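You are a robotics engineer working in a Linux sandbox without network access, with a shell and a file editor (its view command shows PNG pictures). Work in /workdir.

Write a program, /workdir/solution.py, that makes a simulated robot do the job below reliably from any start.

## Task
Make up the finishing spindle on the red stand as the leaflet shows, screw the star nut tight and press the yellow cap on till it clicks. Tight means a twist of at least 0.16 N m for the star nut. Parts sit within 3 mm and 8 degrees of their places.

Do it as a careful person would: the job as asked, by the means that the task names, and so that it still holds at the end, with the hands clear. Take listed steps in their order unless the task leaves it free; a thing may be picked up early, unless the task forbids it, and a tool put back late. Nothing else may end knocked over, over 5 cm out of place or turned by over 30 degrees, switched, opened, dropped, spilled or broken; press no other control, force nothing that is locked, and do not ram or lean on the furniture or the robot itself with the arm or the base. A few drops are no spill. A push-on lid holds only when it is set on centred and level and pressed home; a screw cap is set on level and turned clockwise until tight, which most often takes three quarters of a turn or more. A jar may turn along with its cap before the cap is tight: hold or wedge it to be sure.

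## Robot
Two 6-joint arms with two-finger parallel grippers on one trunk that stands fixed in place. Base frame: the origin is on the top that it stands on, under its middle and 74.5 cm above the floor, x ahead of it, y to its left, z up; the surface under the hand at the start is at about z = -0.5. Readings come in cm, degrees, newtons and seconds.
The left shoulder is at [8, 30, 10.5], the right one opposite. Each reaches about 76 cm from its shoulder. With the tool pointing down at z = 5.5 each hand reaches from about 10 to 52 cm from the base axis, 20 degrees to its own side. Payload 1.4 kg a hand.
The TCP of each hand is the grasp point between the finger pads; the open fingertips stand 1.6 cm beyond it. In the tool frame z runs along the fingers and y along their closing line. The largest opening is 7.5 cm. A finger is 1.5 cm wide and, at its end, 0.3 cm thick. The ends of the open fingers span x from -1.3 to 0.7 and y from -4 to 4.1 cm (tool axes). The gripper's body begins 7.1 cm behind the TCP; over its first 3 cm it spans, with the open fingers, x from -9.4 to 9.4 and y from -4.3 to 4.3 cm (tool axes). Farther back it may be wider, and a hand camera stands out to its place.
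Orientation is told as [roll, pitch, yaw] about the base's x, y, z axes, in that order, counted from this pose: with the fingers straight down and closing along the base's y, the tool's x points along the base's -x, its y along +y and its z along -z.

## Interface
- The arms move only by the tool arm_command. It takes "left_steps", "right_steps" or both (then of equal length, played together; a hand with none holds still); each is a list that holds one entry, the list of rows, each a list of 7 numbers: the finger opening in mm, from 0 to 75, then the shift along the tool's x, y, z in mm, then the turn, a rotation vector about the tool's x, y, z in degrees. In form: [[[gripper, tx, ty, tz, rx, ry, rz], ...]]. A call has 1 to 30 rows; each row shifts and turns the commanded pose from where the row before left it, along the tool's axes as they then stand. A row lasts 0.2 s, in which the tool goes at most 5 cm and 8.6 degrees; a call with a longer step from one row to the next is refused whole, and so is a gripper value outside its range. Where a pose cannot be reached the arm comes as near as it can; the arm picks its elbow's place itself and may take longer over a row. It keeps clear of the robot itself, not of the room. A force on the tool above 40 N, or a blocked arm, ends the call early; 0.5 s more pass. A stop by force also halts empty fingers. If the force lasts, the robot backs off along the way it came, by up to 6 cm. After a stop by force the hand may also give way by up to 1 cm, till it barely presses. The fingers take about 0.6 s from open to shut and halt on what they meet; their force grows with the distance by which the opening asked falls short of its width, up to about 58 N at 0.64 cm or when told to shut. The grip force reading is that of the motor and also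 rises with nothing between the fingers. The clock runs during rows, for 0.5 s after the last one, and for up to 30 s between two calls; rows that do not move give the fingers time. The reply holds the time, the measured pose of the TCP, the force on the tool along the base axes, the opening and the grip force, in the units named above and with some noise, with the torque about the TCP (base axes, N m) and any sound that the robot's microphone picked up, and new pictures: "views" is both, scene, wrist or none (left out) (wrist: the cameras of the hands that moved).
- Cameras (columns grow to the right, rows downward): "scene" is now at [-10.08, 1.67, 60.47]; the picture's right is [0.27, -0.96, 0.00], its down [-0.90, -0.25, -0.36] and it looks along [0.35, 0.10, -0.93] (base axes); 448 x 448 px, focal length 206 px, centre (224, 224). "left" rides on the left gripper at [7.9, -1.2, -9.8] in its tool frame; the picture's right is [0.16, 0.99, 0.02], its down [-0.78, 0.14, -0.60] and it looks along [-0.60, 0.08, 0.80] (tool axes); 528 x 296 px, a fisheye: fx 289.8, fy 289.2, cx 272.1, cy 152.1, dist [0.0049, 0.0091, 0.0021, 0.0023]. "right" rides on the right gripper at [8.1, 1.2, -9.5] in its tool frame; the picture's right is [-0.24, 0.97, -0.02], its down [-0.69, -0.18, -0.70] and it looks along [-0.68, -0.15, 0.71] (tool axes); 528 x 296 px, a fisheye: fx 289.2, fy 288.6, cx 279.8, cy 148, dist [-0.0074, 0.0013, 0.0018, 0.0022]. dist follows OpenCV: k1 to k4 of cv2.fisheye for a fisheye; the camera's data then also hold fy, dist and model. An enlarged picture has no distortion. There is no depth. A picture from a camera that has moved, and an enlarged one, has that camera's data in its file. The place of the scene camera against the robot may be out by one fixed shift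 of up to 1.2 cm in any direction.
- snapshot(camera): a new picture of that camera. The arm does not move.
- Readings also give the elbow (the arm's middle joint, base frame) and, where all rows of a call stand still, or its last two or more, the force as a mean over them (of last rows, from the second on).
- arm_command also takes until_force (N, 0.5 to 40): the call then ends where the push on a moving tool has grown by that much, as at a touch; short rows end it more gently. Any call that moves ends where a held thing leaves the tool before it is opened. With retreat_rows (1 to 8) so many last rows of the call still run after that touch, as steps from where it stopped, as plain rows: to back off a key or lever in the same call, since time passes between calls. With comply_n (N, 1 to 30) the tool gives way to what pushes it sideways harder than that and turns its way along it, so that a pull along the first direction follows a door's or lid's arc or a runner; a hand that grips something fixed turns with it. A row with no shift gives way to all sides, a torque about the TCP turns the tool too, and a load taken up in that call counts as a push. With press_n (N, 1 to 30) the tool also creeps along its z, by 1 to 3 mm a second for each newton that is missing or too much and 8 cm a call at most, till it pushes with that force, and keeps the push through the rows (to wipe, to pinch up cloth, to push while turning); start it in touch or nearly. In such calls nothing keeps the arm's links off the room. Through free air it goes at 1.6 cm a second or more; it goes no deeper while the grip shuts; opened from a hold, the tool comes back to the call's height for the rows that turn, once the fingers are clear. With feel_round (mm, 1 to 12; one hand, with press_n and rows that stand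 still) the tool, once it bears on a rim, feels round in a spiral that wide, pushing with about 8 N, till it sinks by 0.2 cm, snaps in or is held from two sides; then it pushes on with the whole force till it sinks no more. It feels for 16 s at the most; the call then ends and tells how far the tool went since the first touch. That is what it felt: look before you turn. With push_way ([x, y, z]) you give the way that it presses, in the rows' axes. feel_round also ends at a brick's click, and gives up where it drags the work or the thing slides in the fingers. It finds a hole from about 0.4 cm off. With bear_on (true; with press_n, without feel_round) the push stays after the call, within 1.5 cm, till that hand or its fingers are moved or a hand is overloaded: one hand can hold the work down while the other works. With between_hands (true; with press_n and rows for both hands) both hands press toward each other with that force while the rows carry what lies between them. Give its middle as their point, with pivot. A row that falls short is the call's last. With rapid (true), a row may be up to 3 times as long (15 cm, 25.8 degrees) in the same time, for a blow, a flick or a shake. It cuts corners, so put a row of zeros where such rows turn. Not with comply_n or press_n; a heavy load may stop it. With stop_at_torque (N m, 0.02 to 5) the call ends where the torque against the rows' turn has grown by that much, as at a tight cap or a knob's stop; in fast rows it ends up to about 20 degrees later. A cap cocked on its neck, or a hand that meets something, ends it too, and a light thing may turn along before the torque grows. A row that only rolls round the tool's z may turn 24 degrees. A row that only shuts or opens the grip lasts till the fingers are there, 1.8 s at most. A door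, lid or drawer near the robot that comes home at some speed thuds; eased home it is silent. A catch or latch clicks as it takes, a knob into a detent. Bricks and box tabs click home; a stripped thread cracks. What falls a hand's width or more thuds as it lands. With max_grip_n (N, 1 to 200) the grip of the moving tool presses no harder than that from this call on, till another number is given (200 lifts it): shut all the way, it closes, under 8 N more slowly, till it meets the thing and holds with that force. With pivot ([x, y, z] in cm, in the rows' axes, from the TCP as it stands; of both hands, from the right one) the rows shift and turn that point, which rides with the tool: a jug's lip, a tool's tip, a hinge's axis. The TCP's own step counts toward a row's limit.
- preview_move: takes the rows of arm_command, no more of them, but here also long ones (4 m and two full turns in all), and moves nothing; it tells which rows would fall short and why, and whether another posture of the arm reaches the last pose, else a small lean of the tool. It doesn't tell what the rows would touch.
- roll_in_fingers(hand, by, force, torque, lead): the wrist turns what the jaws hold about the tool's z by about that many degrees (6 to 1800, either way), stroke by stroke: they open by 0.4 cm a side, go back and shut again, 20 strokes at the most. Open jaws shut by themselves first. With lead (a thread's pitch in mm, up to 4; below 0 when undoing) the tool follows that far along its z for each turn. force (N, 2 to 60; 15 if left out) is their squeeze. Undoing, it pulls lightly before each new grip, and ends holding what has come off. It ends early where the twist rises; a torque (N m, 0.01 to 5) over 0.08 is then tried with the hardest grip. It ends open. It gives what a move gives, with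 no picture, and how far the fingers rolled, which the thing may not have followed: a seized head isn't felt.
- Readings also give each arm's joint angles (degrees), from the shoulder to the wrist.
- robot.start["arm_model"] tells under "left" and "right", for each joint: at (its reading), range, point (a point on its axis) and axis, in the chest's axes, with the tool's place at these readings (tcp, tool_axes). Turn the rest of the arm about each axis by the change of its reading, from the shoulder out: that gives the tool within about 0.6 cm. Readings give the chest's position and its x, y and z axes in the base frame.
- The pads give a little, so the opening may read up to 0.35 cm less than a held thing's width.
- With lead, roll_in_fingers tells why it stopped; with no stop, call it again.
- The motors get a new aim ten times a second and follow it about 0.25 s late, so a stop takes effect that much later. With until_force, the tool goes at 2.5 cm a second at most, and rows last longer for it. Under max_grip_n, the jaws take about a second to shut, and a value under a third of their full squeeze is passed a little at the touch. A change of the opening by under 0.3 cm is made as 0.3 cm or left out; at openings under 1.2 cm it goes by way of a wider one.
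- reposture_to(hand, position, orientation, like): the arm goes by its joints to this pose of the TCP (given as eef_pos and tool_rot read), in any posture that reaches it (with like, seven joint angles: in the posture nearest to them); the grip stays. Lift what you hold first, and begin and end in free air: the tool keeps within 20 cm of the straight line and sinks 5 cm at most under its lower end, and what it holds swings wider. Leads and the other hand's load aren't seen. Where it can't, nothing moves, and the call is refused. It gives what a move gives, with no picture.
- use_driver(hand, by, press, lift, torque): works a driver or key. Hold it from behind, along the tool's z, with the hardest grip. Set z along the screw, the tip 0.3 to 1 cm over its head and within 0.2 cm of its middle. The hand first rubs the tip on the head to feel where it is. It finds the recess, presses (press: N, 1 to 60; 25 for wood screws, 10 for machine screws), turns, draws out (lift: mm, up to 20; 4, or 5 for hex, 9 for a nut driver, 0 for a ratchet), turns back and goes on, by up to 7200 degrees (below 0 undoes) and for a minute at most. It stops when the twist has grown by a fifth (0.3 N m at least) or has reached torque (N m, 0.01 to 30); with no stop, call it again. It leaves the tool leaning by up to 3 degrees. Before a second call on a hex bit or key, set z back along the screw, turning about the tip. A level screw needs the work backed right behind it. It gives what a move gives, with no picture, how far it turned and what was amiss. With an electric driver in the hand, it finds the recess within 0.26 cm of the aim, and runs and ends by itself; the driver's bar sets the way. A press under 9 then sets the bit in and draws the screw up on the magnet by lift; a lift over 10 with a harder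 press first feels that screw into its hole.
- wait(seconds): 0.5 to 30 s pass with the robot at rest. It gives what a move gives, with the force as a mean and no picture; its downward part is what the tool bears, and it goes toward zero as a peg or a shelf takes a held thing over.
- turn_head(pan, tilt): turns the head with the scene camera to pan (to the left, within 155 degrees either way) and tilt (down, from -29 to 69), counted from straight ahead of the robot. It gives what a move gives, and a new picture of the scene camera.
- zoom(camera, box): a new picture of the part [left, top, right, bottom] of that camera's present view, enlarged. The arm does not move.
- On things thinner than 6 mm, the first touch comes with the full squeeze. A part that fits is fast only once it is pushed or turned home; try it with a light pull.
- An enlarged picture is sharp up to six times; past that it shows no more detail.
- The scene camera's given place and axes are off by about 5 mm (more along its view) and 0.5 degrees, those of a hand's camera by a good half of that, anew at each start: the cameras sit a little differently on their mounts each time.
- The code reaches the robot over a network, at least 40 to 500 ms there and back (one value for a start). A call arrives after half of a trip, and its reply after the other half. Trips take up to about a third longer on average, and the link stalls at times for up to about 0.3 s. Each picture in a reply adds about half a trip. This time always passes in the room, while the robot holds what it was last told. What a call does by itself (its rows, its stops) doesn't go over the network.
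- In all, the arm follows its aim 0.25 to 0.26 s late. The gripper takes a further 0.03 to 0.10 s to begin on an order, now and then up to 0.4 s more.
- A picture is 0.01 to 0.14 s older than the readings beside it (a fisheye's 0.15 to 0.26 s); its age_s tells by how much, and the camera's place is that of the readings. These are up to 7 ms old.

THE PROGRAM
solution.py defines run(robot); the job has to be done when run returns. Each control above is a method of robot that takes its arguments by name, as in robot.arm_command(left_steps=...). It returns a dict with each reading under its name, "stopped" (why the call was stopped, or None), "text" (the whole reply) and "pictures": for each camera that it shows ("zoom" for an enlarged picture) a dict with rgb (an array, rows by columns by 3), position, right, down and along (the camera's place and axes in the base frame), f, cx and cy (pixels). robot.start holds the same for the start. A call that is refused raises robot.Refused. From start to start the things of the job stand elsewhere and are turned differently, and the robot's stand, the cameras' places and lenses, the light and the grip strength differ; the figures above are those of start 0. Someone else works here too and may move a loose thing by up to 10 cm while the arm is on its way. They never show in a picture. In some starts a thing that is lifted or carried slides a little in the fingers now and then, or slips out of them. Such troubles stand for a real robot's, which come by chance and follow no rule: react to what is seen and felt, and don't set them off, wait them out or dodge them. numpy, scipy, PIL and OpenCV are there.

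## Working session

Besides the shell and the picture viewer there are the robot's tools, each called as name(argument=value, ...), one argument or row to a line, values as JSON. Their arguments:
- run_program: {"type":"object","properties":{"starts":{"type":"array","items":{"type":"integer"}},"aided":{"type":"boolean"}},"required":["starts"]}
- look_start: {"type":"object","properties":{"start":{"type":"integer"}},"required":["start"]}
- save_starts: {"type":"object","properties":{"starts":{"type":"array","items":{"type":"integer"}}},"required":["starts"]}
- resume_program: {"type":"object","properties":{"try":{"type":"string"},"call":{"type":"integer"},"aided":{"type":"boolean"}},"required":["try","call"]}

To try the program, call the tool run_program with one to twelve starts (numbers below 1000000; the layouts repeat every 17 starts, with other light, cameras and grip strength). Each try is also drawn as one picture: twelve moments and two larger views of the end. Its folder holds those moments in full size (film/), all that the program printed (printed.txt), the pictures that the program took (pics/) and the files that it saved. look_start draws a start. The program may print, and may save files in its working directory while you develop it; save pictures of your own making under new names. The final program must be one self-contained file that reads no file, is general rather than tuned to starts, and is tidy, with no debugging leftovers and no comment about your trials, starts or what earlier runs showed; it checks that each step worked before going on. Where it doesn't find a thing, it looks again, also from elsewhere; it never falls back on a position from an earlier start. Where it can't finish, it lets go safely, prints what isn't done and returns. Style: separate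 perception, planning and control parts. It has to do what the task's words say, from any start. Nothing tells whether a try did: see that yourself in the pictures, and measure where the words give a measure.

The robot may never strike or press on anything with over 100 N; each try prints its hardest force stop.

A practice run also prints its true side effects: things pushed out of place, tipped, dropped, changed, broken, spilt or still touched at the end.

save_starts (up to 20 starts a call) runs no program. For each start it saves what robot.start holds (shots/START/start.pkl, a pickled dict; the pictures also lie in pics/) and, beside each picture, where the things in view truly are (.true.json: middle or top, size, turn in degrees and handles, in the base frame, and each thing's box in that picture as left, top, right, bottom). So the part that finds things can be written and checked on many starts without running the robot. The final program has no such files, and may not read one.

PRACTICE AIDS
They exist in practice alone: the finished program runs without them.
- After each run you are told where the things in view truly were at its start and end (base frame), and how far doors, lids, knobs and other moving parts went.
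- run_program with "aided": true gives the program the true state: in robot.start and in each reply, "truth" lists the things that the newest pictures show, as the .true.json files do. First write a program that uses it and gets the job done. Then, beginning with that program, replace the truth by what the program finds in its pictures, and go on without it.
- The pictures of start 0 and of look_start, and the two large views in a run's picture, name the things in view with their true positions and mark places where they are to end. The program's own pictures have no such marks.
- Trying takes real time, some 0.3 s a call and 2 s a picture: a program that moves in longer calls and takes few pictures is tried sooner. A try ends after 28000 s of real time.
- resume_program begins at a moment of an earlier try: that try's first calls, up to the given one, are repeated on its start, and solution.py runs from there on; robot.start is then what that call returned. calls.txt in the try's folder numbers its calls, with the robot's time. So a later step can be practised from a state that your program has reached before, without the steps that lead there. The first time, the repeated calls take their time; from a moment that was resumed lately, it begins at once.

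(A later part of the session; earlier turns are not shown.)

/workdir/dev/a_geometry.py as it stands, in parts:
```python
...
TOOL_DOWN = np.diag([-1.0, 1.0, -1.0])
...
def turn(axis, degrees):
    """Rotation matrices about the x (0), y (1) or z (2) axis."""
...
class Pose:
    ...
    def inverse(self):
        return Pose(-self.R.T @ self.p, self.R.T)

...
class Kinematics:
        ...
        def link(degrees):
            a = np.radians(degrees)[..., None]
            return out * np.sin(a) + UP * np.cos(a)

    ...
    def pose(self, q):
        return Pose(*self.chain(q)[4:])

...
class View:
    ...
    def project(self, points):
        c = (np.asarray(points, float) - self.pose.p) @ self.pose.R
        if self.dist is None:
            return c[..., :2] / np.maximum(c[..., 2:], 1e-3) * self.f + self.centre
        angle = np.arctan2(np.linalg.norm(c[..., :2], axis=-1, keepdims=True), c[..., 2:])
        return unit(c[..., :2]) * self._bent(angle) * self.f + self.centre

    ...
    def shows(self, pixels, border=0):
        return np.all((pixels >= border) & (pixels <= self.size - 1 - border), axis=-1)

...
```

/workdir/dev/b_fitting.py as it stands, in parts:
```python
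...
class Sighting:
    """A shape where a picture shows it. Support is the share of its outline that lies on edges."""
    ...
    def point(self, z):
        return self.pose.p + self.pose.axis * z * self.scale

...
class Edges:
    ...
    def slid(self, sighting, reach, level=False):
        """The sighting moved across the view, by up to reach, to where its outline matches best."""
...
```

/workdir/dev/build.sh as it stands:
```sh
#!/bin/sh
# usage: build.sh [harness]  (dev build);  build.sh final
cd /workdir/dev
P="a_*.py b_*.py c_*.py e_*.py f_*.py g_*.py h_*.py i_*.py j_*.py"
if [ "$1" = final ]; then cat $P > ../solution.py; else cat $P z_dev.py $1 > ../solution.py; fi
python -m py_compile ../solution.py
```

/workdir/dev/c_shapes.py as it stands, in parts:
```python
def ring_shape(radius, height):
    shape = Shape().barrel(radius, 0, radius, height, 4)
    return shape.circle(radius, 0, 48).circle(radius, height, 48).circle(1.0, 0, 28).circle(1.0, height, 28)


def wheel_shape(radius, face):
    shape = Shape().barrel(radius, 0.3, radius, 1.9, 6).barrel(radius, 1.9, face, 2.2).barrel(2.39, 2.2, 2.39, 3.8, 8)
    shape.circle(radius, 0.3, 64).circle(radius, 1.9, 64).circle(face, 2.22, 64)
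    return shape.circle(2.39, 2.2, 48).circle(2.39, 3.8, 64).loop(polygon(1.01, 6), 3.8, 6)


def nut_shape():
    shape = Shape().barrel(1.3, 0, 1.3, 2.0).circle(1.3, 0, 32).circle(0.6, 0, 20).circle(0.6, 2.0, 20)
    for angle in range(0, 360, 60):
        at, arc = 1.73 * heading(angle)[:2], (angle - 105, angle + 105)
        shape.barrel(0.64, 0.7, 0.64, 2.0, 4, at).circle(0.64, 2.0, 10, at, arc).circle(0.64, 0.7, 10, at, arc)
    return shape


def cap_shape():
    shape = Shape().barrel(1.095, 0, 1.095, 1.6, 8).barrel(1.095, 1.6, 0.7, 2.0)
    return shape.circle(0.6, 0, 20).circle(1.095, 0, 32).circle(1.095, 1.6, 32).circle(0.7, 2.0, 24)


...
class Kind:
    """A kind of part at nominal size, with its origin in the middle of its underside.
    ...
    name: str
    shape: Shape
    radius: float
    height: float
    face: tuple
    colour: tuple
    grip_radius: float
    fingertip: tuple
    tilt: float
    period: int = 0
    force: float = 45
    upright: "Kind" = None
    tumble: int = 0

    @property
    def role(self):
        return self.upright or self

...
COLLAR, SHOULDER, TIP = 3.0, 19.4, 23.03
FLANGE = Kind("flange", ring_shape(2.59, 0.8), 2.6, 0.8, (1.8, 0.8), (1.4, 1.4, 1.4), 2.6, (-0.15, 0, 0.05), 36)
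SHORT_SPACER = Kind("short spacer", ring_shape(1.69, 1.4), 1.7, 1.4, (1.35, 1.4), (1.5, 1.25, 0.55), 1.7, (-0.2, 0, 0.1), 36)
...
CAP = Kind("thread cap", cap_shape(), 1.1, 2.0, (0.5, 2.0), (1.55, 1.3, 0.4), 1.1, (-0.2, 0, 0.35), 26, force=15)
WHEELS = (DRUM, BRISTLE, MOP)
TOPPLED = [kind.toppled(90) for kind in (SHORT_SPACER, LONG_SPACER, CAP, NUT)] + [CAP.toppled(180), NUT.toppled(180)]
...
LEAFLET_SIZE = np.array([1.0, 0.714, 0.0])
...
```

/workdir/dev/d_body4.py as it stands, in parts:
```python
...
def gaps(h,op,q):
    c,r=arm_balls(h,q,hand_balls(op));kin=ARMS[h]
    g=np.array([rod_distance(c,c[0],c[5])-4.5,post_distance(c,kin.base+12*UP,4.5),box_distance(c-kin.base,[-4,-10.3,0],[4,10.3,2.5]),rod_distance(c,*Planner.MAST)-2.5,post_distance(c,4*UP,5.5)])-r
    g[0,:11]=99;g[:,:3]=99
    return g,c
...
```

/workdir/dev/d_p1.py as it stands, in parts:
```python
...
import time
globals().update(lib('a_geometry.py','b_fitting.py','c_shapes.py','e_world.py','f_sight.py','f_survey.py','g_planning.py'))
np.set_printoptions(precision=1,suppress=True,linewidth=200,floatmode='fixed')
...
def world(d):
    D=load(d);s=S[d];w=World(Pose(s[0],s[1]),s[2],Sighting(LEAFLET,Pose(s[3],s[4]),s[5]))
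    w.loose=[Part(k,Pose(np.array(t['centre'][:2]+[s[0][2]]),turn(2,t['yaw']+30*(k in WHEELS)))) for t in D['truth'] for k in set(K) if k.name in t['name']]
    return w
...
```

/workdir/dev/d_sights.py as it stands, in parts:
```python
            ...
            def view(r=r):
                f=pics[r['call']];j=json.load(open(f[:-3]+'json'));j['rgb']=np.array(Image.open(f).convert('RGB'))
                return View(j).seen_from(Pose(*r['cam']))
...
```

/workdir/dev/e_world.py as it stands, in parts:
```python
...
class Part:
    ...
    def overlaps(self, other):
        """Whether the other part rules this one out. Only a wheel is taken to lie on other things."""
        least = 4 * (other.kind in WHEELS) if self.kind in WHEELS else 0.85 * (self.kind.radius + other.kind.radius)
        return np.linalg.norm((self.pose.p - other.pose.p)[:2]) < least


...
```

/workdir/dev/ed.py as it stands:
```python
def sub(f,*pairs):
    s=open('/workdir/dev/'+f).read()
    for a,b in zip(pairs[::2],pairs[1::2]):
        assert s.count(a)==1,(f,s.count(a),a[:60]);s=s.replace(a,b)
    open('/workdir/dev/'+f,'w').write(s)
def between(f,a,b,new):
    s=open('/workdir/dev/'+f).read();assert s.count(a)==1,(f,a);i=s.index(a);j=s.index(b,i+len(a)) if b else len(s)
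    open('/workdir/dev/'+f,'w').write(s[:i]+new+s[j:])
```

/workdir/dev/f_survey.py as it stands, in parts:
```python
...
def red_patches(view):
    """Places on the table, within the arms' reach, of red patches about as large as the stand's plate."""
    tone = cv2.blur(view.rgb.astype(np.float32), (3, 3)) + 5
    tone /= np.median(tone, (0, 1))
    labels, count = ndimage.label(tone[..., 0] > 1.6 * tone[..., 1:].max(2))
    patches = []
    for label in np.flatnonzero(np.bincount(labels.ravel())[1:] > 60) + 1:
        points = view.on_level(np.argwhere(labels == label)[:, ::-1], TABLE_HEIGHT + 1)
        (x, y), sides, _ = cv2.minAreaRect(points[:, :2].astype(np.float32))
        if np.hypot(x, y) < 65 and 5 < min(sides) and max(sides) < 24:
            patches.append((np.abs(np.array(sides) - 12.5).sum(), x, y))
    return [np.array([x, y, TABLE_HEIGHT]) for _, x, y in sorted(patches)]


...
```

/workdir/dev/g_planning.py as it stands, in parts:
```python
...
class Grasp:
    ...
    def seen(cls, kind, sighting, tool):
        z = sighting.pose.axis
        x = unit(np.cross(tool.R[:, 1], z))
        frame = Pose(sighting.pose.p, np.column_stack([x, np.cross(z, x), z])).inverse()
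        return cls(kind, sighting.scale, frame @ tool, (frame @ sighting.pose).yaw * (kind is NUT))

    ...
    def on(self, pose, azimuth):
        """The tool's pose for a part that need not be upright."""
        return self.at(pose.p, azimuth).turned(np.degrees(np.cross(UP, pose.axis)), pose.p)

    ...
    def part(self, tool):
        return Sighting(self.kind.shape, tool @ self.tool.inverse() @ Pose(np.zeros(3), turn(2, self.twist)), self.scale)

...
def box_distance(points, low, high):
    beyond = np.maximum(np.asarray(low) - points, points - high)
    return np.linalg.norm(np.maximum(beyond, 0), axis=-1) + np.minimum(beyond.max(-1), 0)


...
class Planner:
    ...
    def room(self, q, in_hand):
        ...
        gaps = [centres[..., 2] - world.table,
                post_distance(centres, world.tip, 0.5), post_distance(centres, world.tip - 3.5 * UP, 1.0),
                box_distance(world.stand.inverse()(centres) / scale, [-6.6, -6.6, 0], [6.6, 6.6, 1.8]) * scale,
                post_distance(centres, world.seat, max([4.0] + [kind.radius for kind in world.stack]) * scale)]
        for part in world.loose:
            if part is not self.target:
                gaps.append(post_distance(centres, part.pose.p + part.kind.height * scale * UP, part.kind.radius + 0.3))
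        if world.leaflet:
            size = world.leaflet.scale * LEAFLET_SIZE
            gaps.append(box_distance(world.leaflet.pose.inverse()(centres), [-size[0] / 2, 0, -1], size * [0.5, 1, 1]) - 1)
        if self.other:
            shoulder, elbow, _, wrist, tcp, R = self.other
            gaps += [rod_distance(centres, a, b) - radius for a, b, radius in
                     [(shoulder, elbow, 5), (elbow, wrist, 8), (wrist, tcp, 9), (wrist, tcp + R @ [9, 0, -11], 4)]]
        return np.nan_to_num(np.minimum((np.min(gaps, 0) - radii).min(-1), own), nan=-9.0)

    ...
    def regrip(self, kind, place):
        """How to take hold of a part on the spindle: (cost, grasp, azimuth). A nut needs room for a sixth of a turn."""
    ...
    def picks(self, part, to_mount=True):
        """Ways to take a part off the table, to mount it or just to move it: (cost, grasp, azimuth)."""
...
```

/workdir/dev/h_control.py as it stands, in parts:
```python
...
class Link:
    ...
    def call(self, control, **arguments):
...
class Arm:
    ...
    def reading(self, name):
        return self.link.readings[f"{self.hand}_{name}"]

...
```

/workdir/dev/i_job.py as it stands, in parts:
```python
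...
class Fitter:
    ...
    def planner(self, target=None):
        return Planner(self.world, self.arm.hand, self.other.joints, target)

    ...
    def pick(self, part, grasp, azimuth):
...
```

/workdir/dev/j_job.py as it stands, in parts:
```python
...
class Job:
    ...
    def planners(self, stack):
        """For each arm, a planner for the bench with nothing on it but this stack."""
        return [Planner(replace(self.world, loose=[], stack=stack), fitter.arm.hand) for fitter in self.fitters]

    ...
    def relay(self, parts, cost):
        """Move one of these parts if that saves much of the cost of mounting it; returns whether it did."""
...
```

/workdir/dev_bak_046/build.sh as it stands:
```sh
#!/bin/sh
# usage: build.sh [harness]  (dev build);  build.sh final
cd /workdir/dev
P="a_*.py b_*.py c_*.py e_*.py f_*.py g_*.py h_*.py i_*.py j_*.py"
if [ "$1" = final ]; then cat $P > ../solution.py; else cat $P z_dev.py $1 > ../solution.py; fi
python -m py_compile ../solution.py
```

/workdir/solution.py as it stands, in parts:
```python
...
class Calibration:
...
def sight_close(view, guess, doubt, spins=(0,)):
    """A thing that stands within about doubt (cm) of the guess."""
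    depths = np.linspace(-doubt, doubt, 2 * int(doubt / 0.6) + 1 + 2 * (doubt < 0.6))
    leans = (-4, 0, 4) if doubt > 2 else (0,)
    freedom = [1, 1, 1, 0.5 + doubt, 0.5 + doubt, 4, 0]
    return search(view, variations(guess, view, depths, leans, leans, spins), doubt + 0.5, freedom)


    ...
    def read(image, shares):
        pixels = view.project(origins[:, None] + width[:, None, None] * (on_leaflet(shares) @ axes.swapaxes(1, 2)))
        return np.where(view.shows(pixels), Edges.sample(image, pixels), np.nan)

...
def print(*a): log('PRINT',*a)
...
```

```bash
cd /workdir && head -12 dev/final_v1.txt; ls dev/a_*; dev/build.sh final; python -m pyflakes solution.py 2>&1 | head; awk 'length>120' solution.py | wc -l; awk 'length>125' solution.py | wc -l; python - <<'E'
import ast,re,collections
s=open('solution.py').read();t=ast.parse(s);words=collections.Counter(re.findall(r'\w+',s))
for n in ast.walk(t):
    if isinstance(n,(ast.FunctionDef,ast.ClassDef)) and words[n.name]<2: print('unused def',n.name)
    if isinstance(n,ast.alias) and words[(n.asname or n.name).split('.')[-1]]<2: print('unused import',n.name)
    if isinstance(n,ast.Name) and isinstance(n.ctx,ast.Store) and words[n.id]<2: print('unused name',n.id)
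    if isinstance(n,ast.Attribute) and isinstance(n.ctx,ast.Store) and words[n.attr]<2: print('unused attr',n.attr)
    if isinstance(n,ast.FunctionDef):
        st={x.id for x in ast.walk(n) if isinstance(x,ast.Name) and isinstance(x.ctx,ast.Store)}|{a.arg for a in n.args.args};ld={x.id for x in ast.walk(n) if isinstance(x,ast.Name) and isinstance(x.ctx,ast.Load)}
        if st-ld-{'_','self'}: print('unused local',n.name,st-ld-{'_','self'})
E
awk 'length>120 {print NR": "$0}' solution.py
```

```text
import copy
import itertools
from contextlib import contextmanager, suppress
from dataclasses import dataclass, field, replace
from operator import itemgetter
from typing import NamedTuple

import cv2
import numpy as np
from scipy import ndimage
from scipy.sparse.csgraph import shortest_path
from scipy.spatial import ConvexHull
dev/a_geometry.py
python3.13: No module named pyflakes
25
4
unused local red_patches {'count'}
unused def run
unused def __call__
unused def __matmul__
471:     rough = sorted((coarse.slid(guess, reach, level) for guess in guesses), key=lambda found: doubt(found) - found.support)
571:     If it is not round, such grips repeat with a period (degrees). A toppled kind is the upright one, turned over by tumble.
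593:         """The kind on its side (90), with its top towards x, or upside down (180). The nut is then taken across its lobes."""
609: SHORT_SPACER = Kind("short spacer", ring_shape(1.69, 1.4), 1.7, 1.4, (1.35, 1.4), (1.5, 1.25, 0.55), 1.7, (-0.2, 0, 0.1), 36)
610: LONG_SPACER = Kind("long spacer", ring_shape(1.69, 2.2), 1.7, 2.2, (1.35, 2.2), (0.4, 0.65, 1.3), 1.7, (-0.2, 0, 0.5), 36)
612: BRISTLE = Kind("bristle wheel", wheel_shape(5.95, 5.7), 6.0, 3.8, (4.6, 2.2), (0.3, 0.25, 0.25), 2.1, (-0.2, 0, 2.35), 36, 60)
695:         return min(gaps + [np.linalg.norm(place - self.stand.p) - 12]) > radius and not self.behind_leaflet(place, self.tip)
844:     guesses = [Sighting(STAND, Pose(place, turn(2, yaw)), scale) for yaw in range(0, 90, 6) for scale in (0.92, 0.98, 1.04)]
942:         rough = [best_of([edges.slid(guess, reach, level=True) for guess in kind.guesses(place, scale)]) for place in places]
977:     """The likeliest sighting of a part on the spindle: anywhere above the stack, or hanging askew on the shaft's shoulder."""
1076:         return Sighting(self.kind.shape, tool @ self.tool.inverse() @ Pose(np.zeros(3), turn(2, self.twist)), self.scale)
1169:             gaps.append(box_distance(world.leaflet.pose.inverse()(centres), [-size[0] / 2, 0, -1], size * [0.5, 1, 1]) - 1)
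1180:         cost = 2 * np.maximum(2.5 - room, 0) ** 2 + 40 * np.maximum(0.7 - room, 0) + (np.maximum(18 - margin, 0) / 4) ** 2
1208:                 costs[i, j] = length + (4 * np.maximum(berth + 1.5 - room, 0) ** 2 + 100 * np.maximum(berth - room, 0)).sum()
1476:             self.link.call("reposture_to", hand=self.hand, position=pose.p.tolist(), like=list(self.reading("joint angles")),
1632:         """Where the spindle's tip is for this hand as it now stands. In much doubt, its shoulder has to show as well."""
1638:         if found.support < 0.35 or doubt > 1 and not view.shows(view.project([found.point(0), found.point(-4.5)])).all():
1643:         """Sight the spindle from several sides, which shows how far the arm's joints are out; returns whether it did."""
1646:         for swerve, tilt, back, aside in [(0, 36, 5, 0), (25, 44, 1, 0), (0, 34, 1, 6), (0, 34, 1, -6), (-25, 44, 1, 0)]:
1699:                           for pivot in (0, -8, -16, 10, 20) for height, back in [(6.5, 0), (6.5, 2.5), (6.5, 5), (5, 0)]],
1842:             found = sight_close(view, Sighting(kind.shape, pose, world.scale), 1.2, range(0, 60, 6 if kind is NUT else 60))
1972:             taken = any(part.overlaps(other) for other in world.loose) or np.linalg.norm(part.pose.p - world.stand.p) < 4
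2024:         """How the next part sits on the spindle, or None if it is not on it. What a flange rests on looks rather like it."""
2099:                     self.relay([part], min([np.inf] + [pick[0] for later in self.planners(stack) for pick in later.picks(part)]))
2133:         (cost, grasp, azimuth), fitter = min(((fitter.planner().regrip(kind, pose.p), fitter) for fitter in self.fitters),
```

```bash
cd /workdir && python - <<'E'
import sys;sys.path.insert(0,'/workdir/dev')
from ed import *
sub('a_geometry.py','import copy\n','''"""Makes up the finishing spindle as its leaflet shows, screws the star nut tight and presses the cap on.

Perception fits outline models of the stand, the leaflet and the parts to the edges in the pictures.
Planning chooses arms, grasps and ways among the things that were seen.
Control moves the soft arms, allowing for their friction and sag.
The job fetches and fits one part after the other, and looks at the result of each step before the next.
"""

import copy
''')
sub('b_fitting.py','''    rough = sorted((coarse.slid(guess, reach, level) for guess in guesses), key=lambda found: doubt(found) - found.support)
''','''    rough = [coarse.slid(guess, reach, level) for guess in guesses]
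    rough.sort(key=lambda found: doubt(found) - found.support)
''')
sub('c_shapes.py','(degrees). A toppled kind is','(degrees).\n    A toppled kind is',
'''or upside down (180). The nut is then taken across its lobes."""''','''or upside down (180)."""''',
'''1.7, 1.4, (1.35, 1.4), (1.5, 1.25, 0.55), ''','''1.7, 1.4, (1.35, 1.4), (1.5, 1.25, 0.55), ''')
between('c_shapes.py','FLANGE = Kind(','WHEELS = ','''FLANGE = Kind("flange", ring_shape(2.59, 0.8), radius=2.6, height=0.8, face=(1.8, 0.8),
              colour=(1.4, 1.4, 1.4), grip_radius=2.6, fingertip=(-0.15, 0, 0.05))
SHORT_SPACER = Kind("short spacer", ring_shape(1.69, 1.4), radius=1.7, height=1.4, face=(1.35, 1.4),
                    colour=(1.5, 1.25, 0.55), grip_radius=1.7, fingertip=(-0.2, 0, 0.1))
LONG_SPACER = Kind("long spacer", ring_shape(1.69, 2.2), radius=1.7, height=2.2, face=(1.35, 2.2),
                   colour=(0.4, 0.65, 1.3), grip_radius=1.7, fingertip=(-0.2, 0, 0.5))
DRUM = Kind("scouring drum", wheel_shape(5.0, 4.6), radius=5.0, height=3.8, face=(3.9, 2.2),
            colour=(1.6, 1.6, 1.7), grip_radius=2.1, fingertip=(-0.2, 0, 2.35), period=60)
BRISTLE = Kind("bristle wheel", wheel_shape(5.95, 5.7), radius=6.0, height=3.8, face=(4.6, 2.2),
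               colour=(0.3, 0.25, 0.25), grip_radius=2.1, fingertip=(-0.2, 0, 2.35), period=60)
MOP = Kind("calico mop", wheel_shape(5.63, 5.3), radius=5.6, height=3.8, face=(4.3, 2.2),
           colour=(1.5, 1.5, 1.35), grip_radius=2.1, fingertip=(-0.2, 0, 2.35), period=60)
NUT = Kind("star nut", nut_shape(), radius=2.4, height=2.0, face=(1.1, 2.0),
           colour=(0.33, 0.33, 0.35), grip_radius=2.1, fingertip=(0.0, 0, 0.2), tilt=32, period=60)
CAP = Kind("thread cap", cap_shape(), radius=1.1, height=2.0, face=(0.5, 2.0),
           colour=(1.55, 1.3, 0.4), grip_radius=1.1, fingertip=(-0.2, 0, 0.35), tilt=26, force=15)
''')
sub('c_shapes.py','    tilt: float\n','    tilt: float = 36\n')
sub('e_world.py','''        return min(gaps + [np.linalg.norm(place - self.stand.p) - 12]) > radius and not''','''        gaps.append(np.linalg.norm(place - self.stand.p) - 12)
        return min(gaps) > radius and not''')
sub('f_survey.py','labels, count = ndimage','labels, _ = ndimage',
'scale) for yaw in range(0, 90, 6) for','scale)\n               for yaw in range(0, 90, 6) for',
'scale)]) for place in places]','scale)])\n                 for place in places]',
'on the spindle: anywhere above the stack, or hanging askew on the shaft\'s shoulder.','on the spindle: anywhere above the stack, or askew on the shaft\'s shoulder.')
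sub('g_planning.py','''        return Sighting(self.kind.shape, tool @ self.tool.inverse() @ Pose(np.zeros(3), turn(2, self.twist)), self.scale)
''','''        pose = tool @ self.tool.inverse() @ Pose(np.zeros(3), turn(2, self.twist))
        return Sighting(self.kind.shape, pose, self.scale)
''','''            size = world.leaflet.scale * LEAFLET_SIZE
            gaps.append(box_distance(world.leaflet.pose.inverse()(centres), ''','''            size, local = world.leaflet.scale * LEAFLET_SIZE, world.leaflet.pose.inverse()(centres)
            gaps.append(box_distance(local, ''',
''' + (np.maximum(18 - margin, 0) / 4) ** 2
        cost += (np.maximum(55 - q[:, 2], 0) / 12) ** 2 + (q''','''
        cost += (np.maximum(18 - margin, 0) / 4) ** 2 + (np.maximum(55 - q[:, 2], 0) / 12) ** 2
        cost += (q''',
'''                costs[i, j] = length + (4 * np.maximum(berth + 1.5 - room, 0) ** 2 + 100 * np.maximum(berth - room, 0)).sum()
''','''                squeeze = 4 * np.maximum(berth + 1.5 - room, 0) ** 2 + 100 * np.maximum(berth - room, 0)
                costs[i, j] = length + squeeze.sum()
''')
sub('h_control.py','''        try:
            self.link.call("reposture_to", hand=self.hand, position=pose.p.tolist(), like=list(self.reading("joint angles")),
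                           orientation=Rotation.from_matrix(pose.R @ TOOL_DOWN).as_euler("xyz", degrees=True).tolist())
''','''        angles = Rotation.from_matrix(pose.R @ TOOL_DOWN).as_euler("xyz", degrees=True)
        try:
            self.link.call("reposture_to", hand=self.hand, position=pose.p.tolist(), orientation=angles.tolist(),
                           like=list(self.reading("joint angles")))
''')
sub('i_job.py','''Where the spindle's tip is for this hand as it now stands. In much doubt, its shoulder has to show as well.''','''Where the spindle's tip is for this hand as it now stands. In much doubt, its shoulder must show too.''',
'''        if found.support < 0.35 or doubt > 1 and not view.shows(view.project([found.point(0), found.point(-4.5)])).all():
''','''        whole = view.shows(view.project([found.point(0), found.point(-4.5)])).all()
        if found.support < 0.35 or doubt > 1 and not whole:
''','which shows how far the arm\'s joints are out; returns','which shows how far the joints are out; returns',
'''        for swerve, tilt, back, aside in [(0, 36, 5, 0), (25, 44, 1, 0), (0, 34, 1, 6), (0, 34, 1, -6), (-25, 44, 1, 0)]:
''','''        stances = [(0, 36, 5, 0), (25, 44, 1, 0), (0, 34, 1, 6), (0, 34, 1, -6), (-25, 44, 1, 0)]
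        for swerve, tilt, back, aside in stances:
''','10, 20) for height, back in','10, 20)\n                          for height, back in',
'''            found = sight_close(view, Sighting(kind.shape, pose, world.scale), 1.2, range(0, 60, 6 if kind is NUT else 60))
''','''            spins = range(0, 60, 6) if kind is NUT else (0,)
            found = sight_close(view, Sighting(kind.shape, pose, world.scale), 1.2, spins)
''')
sub('j_job.py','''            taken = any(part.overlaps(other) for other in world.loose) or''','''            taken = any(map(part.overlaps, world.loose)) or''',
'''or None if it is not on it. What a flange rests on looks rather like it.''','''or None. What a flange rests on looks rather like a flange.''',
'''                    self.relay([part], min([np.inf] + [pick[0] for later in self.planners(stack) for pick in later.picks(part)]))
''','''                    costs = [cost for later in self.planners(stack) for cost, *_ in later.picks(part)]
                    self.relay([part], min(costs, default=np.inf))
''','''        (cost, grasp, azimuth), fitter = min(((fitter.planner().regrip(kind, pose.p), fitter) for fitter in self.fitters),
                                             key=lambda option: option[0][0])
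''','''        options = [(*fitter.planner().regrip(kind, pose.p), fitter) for fitter in self.fitters]
        cost, grasp, azimuth, fitter = min(options, key=itemgetter(0))
''')
E
dev/build.sh final; awk 'length>120 {print NR": "$0}' solution.py; wc solution.py; grep -n -B3 -A4 "^# ====" solution.py | grep -c . ; python - <<'E'
import re
s=open('/workdir/solution.py').read()
print([len(m[1]) for m in re.finditer(r'(\n+)# =+\n# ',s)], '\n\n\n\n' in s)
E
cp solution.py dev/final_v2.txt; python -c "print([(n,n%17) for n in range(510,527)])"
```

```text
  2207  12430 107171 solution.py
87
[2, 3, 3, 3, 3, 3, 3, 3] False
[(510, 0), (511, 1), (512, 2), (513, 3), (514, 4), (515, 5), (516, 6), (517, 7), (518, 8), (519, 9), (520, 10), (521, 11), (522, 12), (523, 13), (524, 14), (525, 15), (526, 16)]
```

run_program(
  starts=[510,511,512,513,514,515,516,517,518,519,521,522],
)

```text
start 510: the program ran to its end; ended at 1075 s after 680 calls; force stops 0; side effects: none; picture: runs/049_start510/film.png
truly, at the start (base frame, cm): spindle flange middle [44.7, 37.1, -0.1], turned 48.0 degrees; scouring drum middle [-1.9, 17.0, 1.3], turned 95.0 degrees; short spacer middle [8.1, 14.9, 0.2], turned -50.0 degrees; bristle wheel middle [69.5, 25.7, 1.3], turned -54.0 degrees; long spacer middle [29.1, 31.2, 0.6], turned 152.0 degrees; calico mop middle [-12.7, -1.2, 1.3], turned -101.0 degrees; spindle flange middle [41.5, 2.8, -0.1], turned -140.0 degrees; star nut middle [32.1, 2.6, 0.5], turned -118.0 degrees; thread cap middle [21.7, 3.6, 0.5], turned -61.0 degrees; spindle leaflet middle [40.5, -13.8, 13.4], turned -170.0 degrees; valet box leaflet middle [37.9, -49.1, 13.4], turned 16.0 degrees
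truly, at the end (base frame, cm): spindle flange middle [30.8, 14.0, 2.7], turned 12.0 degrees; scouring drum middle [30.8, 14.1, 4.9], turned 125.0 degrees; bristle wheel middle [30.8, 14.0, 9.8], turned -54.0 degrees; long spacer middle [30.8, 14.1, 12.6], turned 97.0 degrees; calico mop middle [12.5, -1.5, -1.0], turned 31.0 degrees; spindle flange middle [41.5, 2.8, -0.1], turned -140.0 degrees; star nut middle [32.1, 2.6, 0.5], turned -118.0 degrees; thread cap middle [-27.3, -16.7, 0.5], turned 48.0 degrees; spindle leaflet middle [40.5, -13.8, 13.4], turned -170.0 degrees; valet box leaflet middle [37.9, -49.1, 13.4], turned 16.0 degrees
Setback: the left arm did not finish a move: stopped in row 7 (left hand): the held thing left the tool; the commanded pose is now the measured one.
Setback: the calico mop is nowhere to be seen.
Setback: the calico mop is nowhere to be seen.
Setback: the calico mop is nowhere to be seen.
Setback: the calico mop is nowhere to be seen.
Setback: the calico mop is nowhere to be seen.
The spindle is not made up: the calico mop could not be put on; still to be fitted: calico mop, flange, star nut, thread cap.

start 511: the program ran to its end; ended at 1312 s after 649 calls; force stops 0; side effects: none; picture: runs/049_start511/film.png
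truly, at the start (base frame, cm): spindle flange middle [47.2, 22.3, 0.1], turned -164.0 degrees; scouring drum middle [19.5, -25.4, 1.6], turned 175.0 degrees; short spacer middle [15.3, 22.3, 0.4], turned 17.0 degrees; bristle wheel middle [25.7, -49.4, 1.6], turned -74.0 degrees; long spacer middle [11.5, -8.4, 0.8], turned 55.0 degrees; calico mop middle [18.9, 37.1, 1.6], turned -89.0 degrees; spindle flange middle [33.1, -21.9, 0.1], turned 42.0 degrees; star nut middle [36.5, 20.0, 0.7], turned 122.0 degrees; thread cap middle [28.6, 11.3, 0.7], turned -34.0 degrees; spindle leaflet middle [57.5, -5.9, 13.0], turned -86.0 degrees; burnishing wax tin middle [59.6, -53.8, 2.7], turned -147.0 degrees; sandal footbed middle [43.0, 70.5, 2.8], turned -6.0 degrees
truly, at the end (base frame, cm): spindle flange middle [25.5, -4.4, 3.0], turned 154.0 degrees; scouring drum middle [25.5, -4.4, 5.3], turned -156.0 degrees; bristle wheel middle [25.5, -4.4, 10.4], turned 25.0 degrees; calico mop middle [25.6, -4.4, 16.2], turned 144.0 degrees; spindle flange middle [25.5, -4.4, 18.4], turned 83.0 degrees; star nut middle [25.5, -4.4, 19.9], turned 71.0 degrees; thread cap middle [25.5, -4.4, 22.1], turned -54.0 degrees
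Setback: the short spacer is not where it was seen.
The spindle is made up: the star nut is tight and the cap has clicked.

start 512: the program ran to its end; ended at 885 s after 638 calls; force stops 0; side effects: none; picture: runs/049_start512/film.png
truly, at the start (base frame, cm): spindle flange middle [26.8, -0.7, 0.0], turned -159.0 degrees; scouring drum middle [15.8, -49.9, 1.5], turned 103.0 degrees; short spacer middle [25.2, -38.6, 0.3], turned -122.0 degrees; bristle wheel middle [36.8, -52.1, 1.5], turned 141.0 degrees; long spacer middle [20.0, 14.1, 0.7], turned -60.0 degrees; calico mop middle [39.0, 19.8, 1.5], turned -144.0 degrees; spindle flange middle [21.3, -9.6, 0.0], turned 117.0 degrees; star nut middle [40.0, -12.3, 0.6], turned 67.0 degrees; thread cap middle [12.3, -1.1, 0.6], turned 93.0 degrees; spindle leaflet middle [57.8, -10.8, 12.0], turned -76.0 degrees; sandal footbed middle [30.7, 55.2, 2.4], turned 5.0 degrees; jute platform middle [29.7, 66.2, 1.5], turned 5.0 degrees; parts board middle [30.9, 66.3, 1.3], turned -85.0 degrees; sole cement tin middle [77.8, 40.7, 4.8], turned 152.0 degrees
truly, at the end (base frame, cm): scouring drum middle [25.5, -20.5, 5.3], turned -146.0 degrees; bristle wheel middle [25.6, -20.5, 10.4], turned 154.0 degrees; long spacer middle [25.6, -20.5, 13.4], turned -116.0 degrees; calico mop middle [20.1, -38.6, 1.5], turned 164.0 degrees; spindle flange middle [21.3, -9.6, 0.0], turned 117.0 degrees; star nut middle [40.0, -12.3, 0.6], turned 67.0 degrees; thread cap middle [12.3, -1.1, 0.6], turned 93.0 degrees; sandal footbed middle [30.7, 55.2, 2.4], turned 5.0 degrees; spindle leaflet middle [57.8, -10.8, 12.0], turned -76.0 degrees
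Setback: the right arm did not finish a move: stopped in row 10 (right hand): the held thing left the tool; the commanded pose is now the measured one.
Setback: the short spacer is not where it was seen.
Setback: the calico mop is nowhere to be seen.
Setback: the calico mop is nowhere to be seen.
Setback: the fingers did not close on the calico mop.
Setback: the fingers did not close on the calico mop.
Setback: the fingers did not close on the calico mop.
The spindle is not made up: the calico mop could not be put on; still to be fitted: calico mop, flange, star nut, thread cap.

start 513: the program ran to its end; ended at 1075 s after 645 calls; force stops 0; side effects: none; picture: runs/049_start513/film.png
truly, at the start (base frame, cm): spindle flange middle [14.4, 11.5, -0.3], turned -82.0 degrees; scouring drum middle [14.7, -7.6, 1.1], turned -62.0 degrees; short spacer middle [37.2, 21.5, -0.1], turned -72.0 degrees; bristle wheel middle [14.1, 54.7, 1.1], turned -75.0 degrees; long spacer middle [25.3, 27.2, 0.3], turned -38.0 degrees; calico mop middle [29.7, -31.8, 1.1], turned -121.0 degrees; spindle flange middle [31.2, -8.8, -0.3], turned -137.0 degrees; star nut middle [32.8, -0.8, 0.2], turned 54.0 degrees; thread cap middle [31.5, 38.3, 0.2], turned 164.0 degrees; spindle leaflet middle [58.4, 19.2, 12.5], turned -93.0 degrees; burnishing wax tin middle [55.2, -39.5, 2.2], turned -132.0 degrees
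truly, at the end (base frame, cm): spindle flange middle [26.6, 11.9, 17.4], turned -115.0 degrees; scouring drum middle [26.6, 11.9, 4.7], turned -37.0 degrees; short spacer middle [26.6, 11.9, 7.1], turned -98.0 degrees; bristle wheel middle [26.6, 11.9, 9.6], turned -157.0 degrees; long spacer middle [26.6, 11.9, 12.4], turned -13.0 degrees; calico mop middle [26.6, 11.9, 15.2], turned -37.0 degrees; star nut middle [26.6, 11.9, 18.8], turned 126.0 degrees; thread cap middle [26.6, 11.9, 21.0], turned 101.0 degrees; spindle leaflet middle [58.4, 19.2, 12.5], turned -93.0 degrees; burnishing wax tin middle [55.2, -39.5, 2.2], turned -132.0 degrees
Setback: the right arm did not finish a move: stopped in row 10 (right hand): the held thing left the tool; the commanded pose is now the measured one.
The spindle is made up: the star nut is tight and the cap has clicked.

start 514: the program ran to its end; ended at 1353 s after 711 calls; force stops 1, the hardest at 40 N; side effects: none; picture: runs/049_start514/film.png
truly, at the start (base frame, cm): spindle flange middle [38.4, -10.2, 0.3], turned -120.0 degrees; scouring drum middle [36.6, -48.5, 1.8], turned -94.0 degrees; short spacer middle [12.4, -50.5, 0.6], turned 146.0 degrees; bristle wheel middle [27.9, 17.7, 1.8], turned 1.0 degrees; long spacer middle [36.4, -17.9, 1.0], turned 82.0 degrees; calico mop middle [16.8, -62.5, 1.8], turned 35.0 degrees; spindle flange middle [35.8, -34.6, 0.3], turned -179.0 degrees; star nut middle [15.2, 7.6, 0.9], turned -66.0 degrees; thread cap middle [27.2, -1.5, 0.9], turned -46.0 degrees; spindle leaflet middle [56.1, -16.3, 14.2], turned -91.0 degrees; sandal footbed middle [39.2, 56.0, 2.8], turned -2.0 degrees; jute platform middle [39.7, 67.8, 1.9],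 turned -2.0 degrees; parts board middle [40.9, 67.7, 1.7], turned -92.0 degrees; burnishing wax tin middle [65.2, -63.1, 2.7], turned -122.0 degrees
truly, at the end (base frame, cm): spindle flange middle [26.0, -20.2, 18.6], turned -81.0 degrees; scouring drum middle [26.0, -20.2, 5.5], turned -32.0 degrees; bristle wheel middle [26.1, -20.2, 10.5], turned -92.0 degrees; calico mop middle [26.0, -20.3, 16.4], turned 88.0 degrees; star nut middle [26.0, -20.2, 20.1], turned 144.0 degrees; thread cap middle [26.0, -20.2, 22.3], turned -53.0 degrees; spindle leaflet middle [56.1, -16.3, 14.2], turned -91.0 degrees; sandal footbed middle [39.2, 56.0, 2.8], turned -2.0 degrees
Setback: the long spacer is not where it was seen.
Setback: the right arm did not finish a move: stopped in row 6 (right hand): the held thing left the tool; the commanded pose is now the measured one.
Setback: the right arm did not finish a move: stopped in row 6 (right hand): the held thing left the tool; the commanded pose is now the measured one.
The spindle is made up: the star nut is tight and the cap has clicked.

start 515: the program ran to its end; ended at 1064 s after 638 calls; force stops 0; side effects: none; picture: runs/049_start515/film.png
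truly, at the start (base frame, cm): spindle flange middle [29.4, 16.0, -0.3], turned -117.0 degrees; scouring drum middle [16.6, -18.2, 1.1], turned 147.0 degrees; short spacer middle [38.3, 3.2, 0.0], turned 30.0 degrees; bristle wheel middle [38.9, -48.4, 1.1], turned -119.0 degrees; long spacer middle [30.5, -27.1, 0.4], turned -43.0 degrees; calico mop middle [29.1, 32.1, 1.1], turned -6.0 degrees; spindle flange middle [9.8, -9.1, -0.3], turned 32.0 degrees; star nut middle [41.6, -21.3, 0.3], turned 107.0 degrees; thread cap middle [8.2, 9.8, 0.3], turned -66.0 degrees; spindle leaflet middle [58.4, 0.0, 11.6], turned -94.0 degrees; sandal footbed middle [30.8, 65.5, 2.4], turned 4.0 degrees; sole cement tin middle [76.2, 54.4, 4.5], turned 73.0 degrees
truly, at the end (base frame, cm): spindle flange middle [26.7, -11.7, 2.5], turned -136.0 degrees; scouring drum middle [26.7, -11.7, 4.6], turned 154.0 degrees; short spacer middle [26.8, -11.7, 7.0], turned 7.0 degrees; bristle wheel middle [26.7, -11.6, 9.5], turned -26.0 degrees; calico mop middle [26.7, -11.6, 15.0], turned -87.0 degrees; spindle flange middle [26.7, -11.6, 17.2], turned -32.0 degrees; star nut middle [26.7, -11.6, 18.5], turned -36.0 degrees; thread cap middle [26.7, -11.6, 20.7], turned -124.0 degrees
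Setback: the short spacer is not where it was seen.
Setback: the right arm did not finish a move: stopped in row 16 (right hand): the held thing left the tool; the commanded pose is now the measured one.
The spindle is made up: the star nut is tight and the cap has clicked.

start 516: the program ran to its end; ended at 1222 s after 631 calls; force stops 0; side effects: none; picture: runs/049_start516/film.png
truly, at the start (base frame, cm): spindle flange middle [21.7, -0.1, -0.4], turned 127.0 degrees; scouring drum middle [11.0, 15.1, 1.1], turned -63.0 degrees; short spacer middle [32.7, 30.9, -0.1], turned -92.0 degrees; bristle wheel middle [43.6, -54.9, 1.1], turned 56.0 degrees; long spacer middle [30.1, 12.2, 0.3], turned 30.0 degrees; calico mop middle [48.4, -33.1, 1.1], turned 177.0 degrees; spindle flange middle [37.7, -13.8, -0.4], turned 129.0 degrees; star nut middle [29.7, 21.7, 0.2], turned 102.0 degrees; thread cap middle [42.6, -19.9, 0.2], turned -67.0 degrees; spindle leaflet middle [56.1, -4.6, 11.5], turned -91.0 degrees; sandal footbed middle [21.0, 62.7, 2.0], turned -16.0 degrees; burnishing wax tin middle [68.2, -61.1, 2.0], turned -153.0 degrees; sole cement tin middle [79.3, 48.4, 4.6], turned 80.0 degrees
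truly, at the end (base frame, cm): scouring drum middle [24.6, -11.6, 4.9], turned -86.0 degrees; short spacer middle [24.6, -11.6, 7.5], turned -167.0 degrees; bristle wheel middle [24.6, -11.6, 10.0], turned 155.0 degrees; long spacer middle [24.7, -11.6, 13.0], turned 12.0 degrees; calico mop middle [24.6, -11.6, 16.0], turned -86.0 degrees; spindle flange middle [24.6, -11.6, 18.3], turned 148.0 degrees; star nut middle [24.6, -11.6, 19.7], turned -175.0 degrees; thread cap middle [24.6, -11.6, 22.0], turned -38.0 degrees; sandal footbed middle [21.0, 62.7, 2.0], turned -16.0 degrees
The spindle is made up: the star nut is tight and the cap has clicked.

start 517: the program ran to its end; ended at 1135 s after 602 calls; force stops 0; side effects: none; picture: runs/049_start517/film.png
truly, at the start (base frame, cm): spindle flange middle [28.4, 22.8, -0.6], turned 51.0 degrees; scouring drum middle [8.3, -13.9, 0.9], turned -34.0 degrees; short spacer middle [26.1, -2.9, -0.3], turned 73.0 degrees; bristle wheel middle [33.4, 54.1, 0.9], turned 117.0 degrees; long spacer middle [31.0, 37.4, 0.1], turned 122.0 degrees; calico mop middle [32.4, -14.4, 0.9], turned 32.0 degrees; spindle flange middle [36.5, 0.7, -0.6], turned 21.0 degrees; star nut middle [16.9, 2.7, 0.0], turned -111.0 degrees; thread cap middle [23.1, 34.7, 0.0], turned 27.0 degrees; spindle leaflet middle [59.7, 15.8, 12.2], turned -106.0 degrees; burnishing wax tin middle [65.7, -46.8, 2.1], turned -134.0 degrees
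truly, at the end (base frame, cm): spindle flange middle [28.4, 10.9, 17.5], turned 103.0 degrees; scouring drum middle [28.4, 10.9, 4.5], turned 25.0 degrees; bristle wheel middle [28.4, 10.9, 9.5], turned 25.0 degrees; long spacer middle [28.3, 10.9, 12.4], turned 67.0 degrees; calico mop middle [28.4, 10.9, 15.3], turned 26.0 degrees; spindle flange middle [28.4, 10.9, 2.3], turned 48.0 degrees; star nut middle [28.4, 10.9, 18.9], turned 136.0 degrees; thread cap middle [28.4, 10.9, 21.1], turned -71.0 degrees; spindle leaflet middle [59.7, 15.8, 12.2], turned -106.0 degrees
The spindle is made up: the star nut is tight and the cap has clicked.

start 518: the program ran to its end; ended at 1290 s after 669 calls; force stops 0; side effects: none; picture: runs/049_start518/film.png
truly, at the start (base frame, cm): spindle flange middle [29.2, 10.6, 0.1], turned -155.0 degrees; scouring drum middle [30.3, -54.7, 1.6], turned -59.0 degrees; short spacer middle [13.4, -23.6, 0.4], turned -166.0 degrees; bristle wheel middle [24.4, 37.4, 1.6], turned -35.0 degrees; long spacer middle [16.4, 4.7, 0.8], turned -21.0 degrees; calico mop middle [31.8, -36.4, 1.6], turned 51.0 degrees; spindle flange middle [30.7, -23.0, 0.1], turned 117.0 degrees; star nut middle [32.8, 1.1, 0.7], turned 81.0 degrees; thread cap middle [12.0, 11.8, 0.7], turned 90.0 degrees; spindle leaflet middle [55.7, -3.9, 12.4], turned -102.0 degrees; sandal footbed middle [43.4, 61.0, 2.8], turned 11.0 degrees; burnishing wax tin middle [58.5, -57.3, 2.7], turned -135.0 degrees; jute platform middle [41.0, 72.8, 1.8], turned 11.0 degrees
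truly, at the end (base frame, cm): spindle flange middle [26.1, -9.0, 3.1], turned 170.0 degrees; scouring drum middle [26.0, -8.9, 5.4], turned 27.0 degrees; bristle wheel middle [26.1, -8.9, 10.5], turned -154.0 degrees; calico mop middle [26.1, -8.9, 16.4], turned 147.0 degrees; spindle flange middle [26.1, -9.0, 18.6], turned 158.0 degrees; star nut middle [26.1, -8.9, 20.1], turned 161.0 degrees; thread cap middle [26.1, -8.9, 22.4], turned 46.0 degrees; sandal footbed middle [43.4, 61.0, 2.8], turned 11.0 degrees
The spindle is made up: the star nut is tight and the cap has clicked.

start 519: the program ran to its end; ended at 1119 s after 631 calls; force stops 0; side effects: none; picture: runs/049_start519/film.png
truly, at the start (base frame, cm): spindle flange middle [20.0, -13.8, -0.3], turned 158.0 degrees; scouring drum middle [46.6, -49.6, 1.1], turned 24.0 degrees; short spacer middle [10.5, -1.3, -0.1], turned 58.0 degrees; bristle wheel middle [30.2, 22.8, 1.1], turned 109.0 degrees; long spacer middle [37.9, 1.4, 0.3], turned -139.0 degrees; calico mop middle [32.5, -35.7, 1.1], turned 45.0 degrees; spindle flange middle [16.8, -26.3, -0.3], turned 66.0 degrees; star nut middle [23.8, 11.1, 0.2], turned -109.0 degrees; thread cap middle [23.8, 5.7, 0.2], turned 7.0 degrees; spindle leaflet middle [53.8, 5.8, 12.5], turned -90.0 degrees; burnishing wax tin middle [66.9, -45.7, 2.3], turned -101.0 degrees
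truly, at the end (base frame, cm): scouring drum middle [27.3, -3.7, 4.8], turned 94.0 degrees; bristle wheel middle [27.4, -3.7, 9.8], turned 93.0 degrees; long spacer middle [27.3, -3.6, 12.7], turned -131.0 degrees; calico mop middle [27.3, -3.7, 15.6], turned 94.0 degrees; spindle flange middle [27.4, -3.7, 17.8], turned 82.0 degrees; star nut middle [27.3, -3.7, 19.2], turned -129.0 degrees; thread cap middle [27.3, -3.7, 21.5], turned 21.0 degrees; spindle leaflet middle [53.8, 5.8, 12.5], turned -90.0 degrees
Setback: the flange is not where it was seen.
The spindle is made up: the star nut is tight and the cap has clicked.

start 521: the program ran to its end; ended at 1267 s after 654 calls; force stops 0; side effects: none; picture: runs/049_start521/film.png
truly, at the start (base frame, cm): spindle flange middle [36.9, 15.6, -0.1], turned -109.0 degrees; scouring drum middle [25.7, -26.7, 1.3], turned 179.0 degrees; short spacer middle [11.0, -18.0, 0.1], turned -36.0 degrees; bristle wheel middle [39.4, 37.0, 1.3], turned -61.0 degrees; long spacer middle [29.7, 39.3, 0.5], turned -57.0 degrees; calico mop middle [23.1, -43.6, 1.3], turned 167.0 degrees; spindle flange middle [35.6, -11.0, -0.1], turned -19.0 degrees; star nut middle [25.3, 25.1, 0.4], turned -81.0 degrees; thread cap middle [13.7, 1.6, 0.4], turned 8.0 degrees; spindle leaflet middle [55.2, -14.6, 11.8], turned -83.0 degrees; burnishing wax tin middle [60.3, -51.4, 2.2], turned -123.0 degrees; sandal footbed middle [43.6, 70.2, 2.4], turned -6.0 degrees
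truly, at the end (base frame, cm): spindle flange middle [25.0, -5.3, 2.8], turned -155.0 degrees; scouring drum middle [25.0, -5.3, 5.1], turned -96.0 degrees; bristle wheel middle [25.0, -5.2, 10.3], turned -157.0 degrees; long spacer middle [25.0, -5.2, 13.2], turned -135.0 degrees; calico mop middle [25.0, -5.2, 16.2], turned -155.0 degrees; spindle flange middle [25.0, -5.3, 18.5], turned -80.0 degrees; star nut middle [25.0, -5.3, 20.0], turned -38.0 degrees; thread cap middle [25.0, -5.3, 22.3], turned -15.0 degrees; spindle leaflet middle [55.2, -14.6, 11.8], turned -83.0 degrees
The spindle is made up: the star nut is tight and the cap has clicked.

start 522: the program ran to its end; ended at 1019 s after 603 calls; force stops 0; side effects: none; picture: runs/049_start522/film.png
truly, at the start (base frame, cm): spindle flange middle [19.5, -19.1, -0.1], turned 173.0 degrees; scouring drum middle [39.0, -23.0, 1.2], turned -128.0 degrees; short spacer middle [24.8, 10.0, 0.1], turned -64.0 degrees; bristle wheel middle [37.1, 47.1, 1.2], turned 11.0 degrees; long spacer middle [36.1, 3.1, 0.5], turned 84.0 degrees; calico mop middle [43.7, -41.3, 1.2], turned -78.0 degrees; spindle flange middle [26.0, -32.7, -0.1], turned -100.0 degrees; star nut middle [14.7, 21.8, 0.4], turned -40.0 degrees; thread cap middle [31.4, 8.0, 0.4], turned 105.0 degrees; spindle leaflet middle [57.5, -10.1, 11.8], turned -84.0 degrees; burnishing wax tin middle [62.6, -47.7, 2.7], turned -48.0 degrees; sandal footbed middle [33.5, 72.4, 2.6], turned 2.0 degrees
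truly, at the end (base frame, cm): scouring drum middle [26.0, -4.1, 4.8], turned -88.0 degrees; short spacer middle [26.1, -4.0, 7.2], turned -58.0 degrees; bristle wheel middle [26.1, -4.1, 9.6], turned -88.0 degrees; long spacer middle [26.0, -4.0, 12.3], turned 84.0 degrees; calico mop middle [26.1, -4.1, 15.1], turned 32.0 degrees; spindle flange middle [26.0, -4.1, 17.2], turned -8.0 degrees; star nut middle [26.0, -4.1, 18.6], turned 104.0 degrees; thread cap middle [26.0, -4.1, 20.7], turned 88.0 degrees; spindle leaflet middle [57.5, -10.1, 11.8], turned -84.0 degrees
The spindle is made up: the star nut is tight and the cap has clicked.
```

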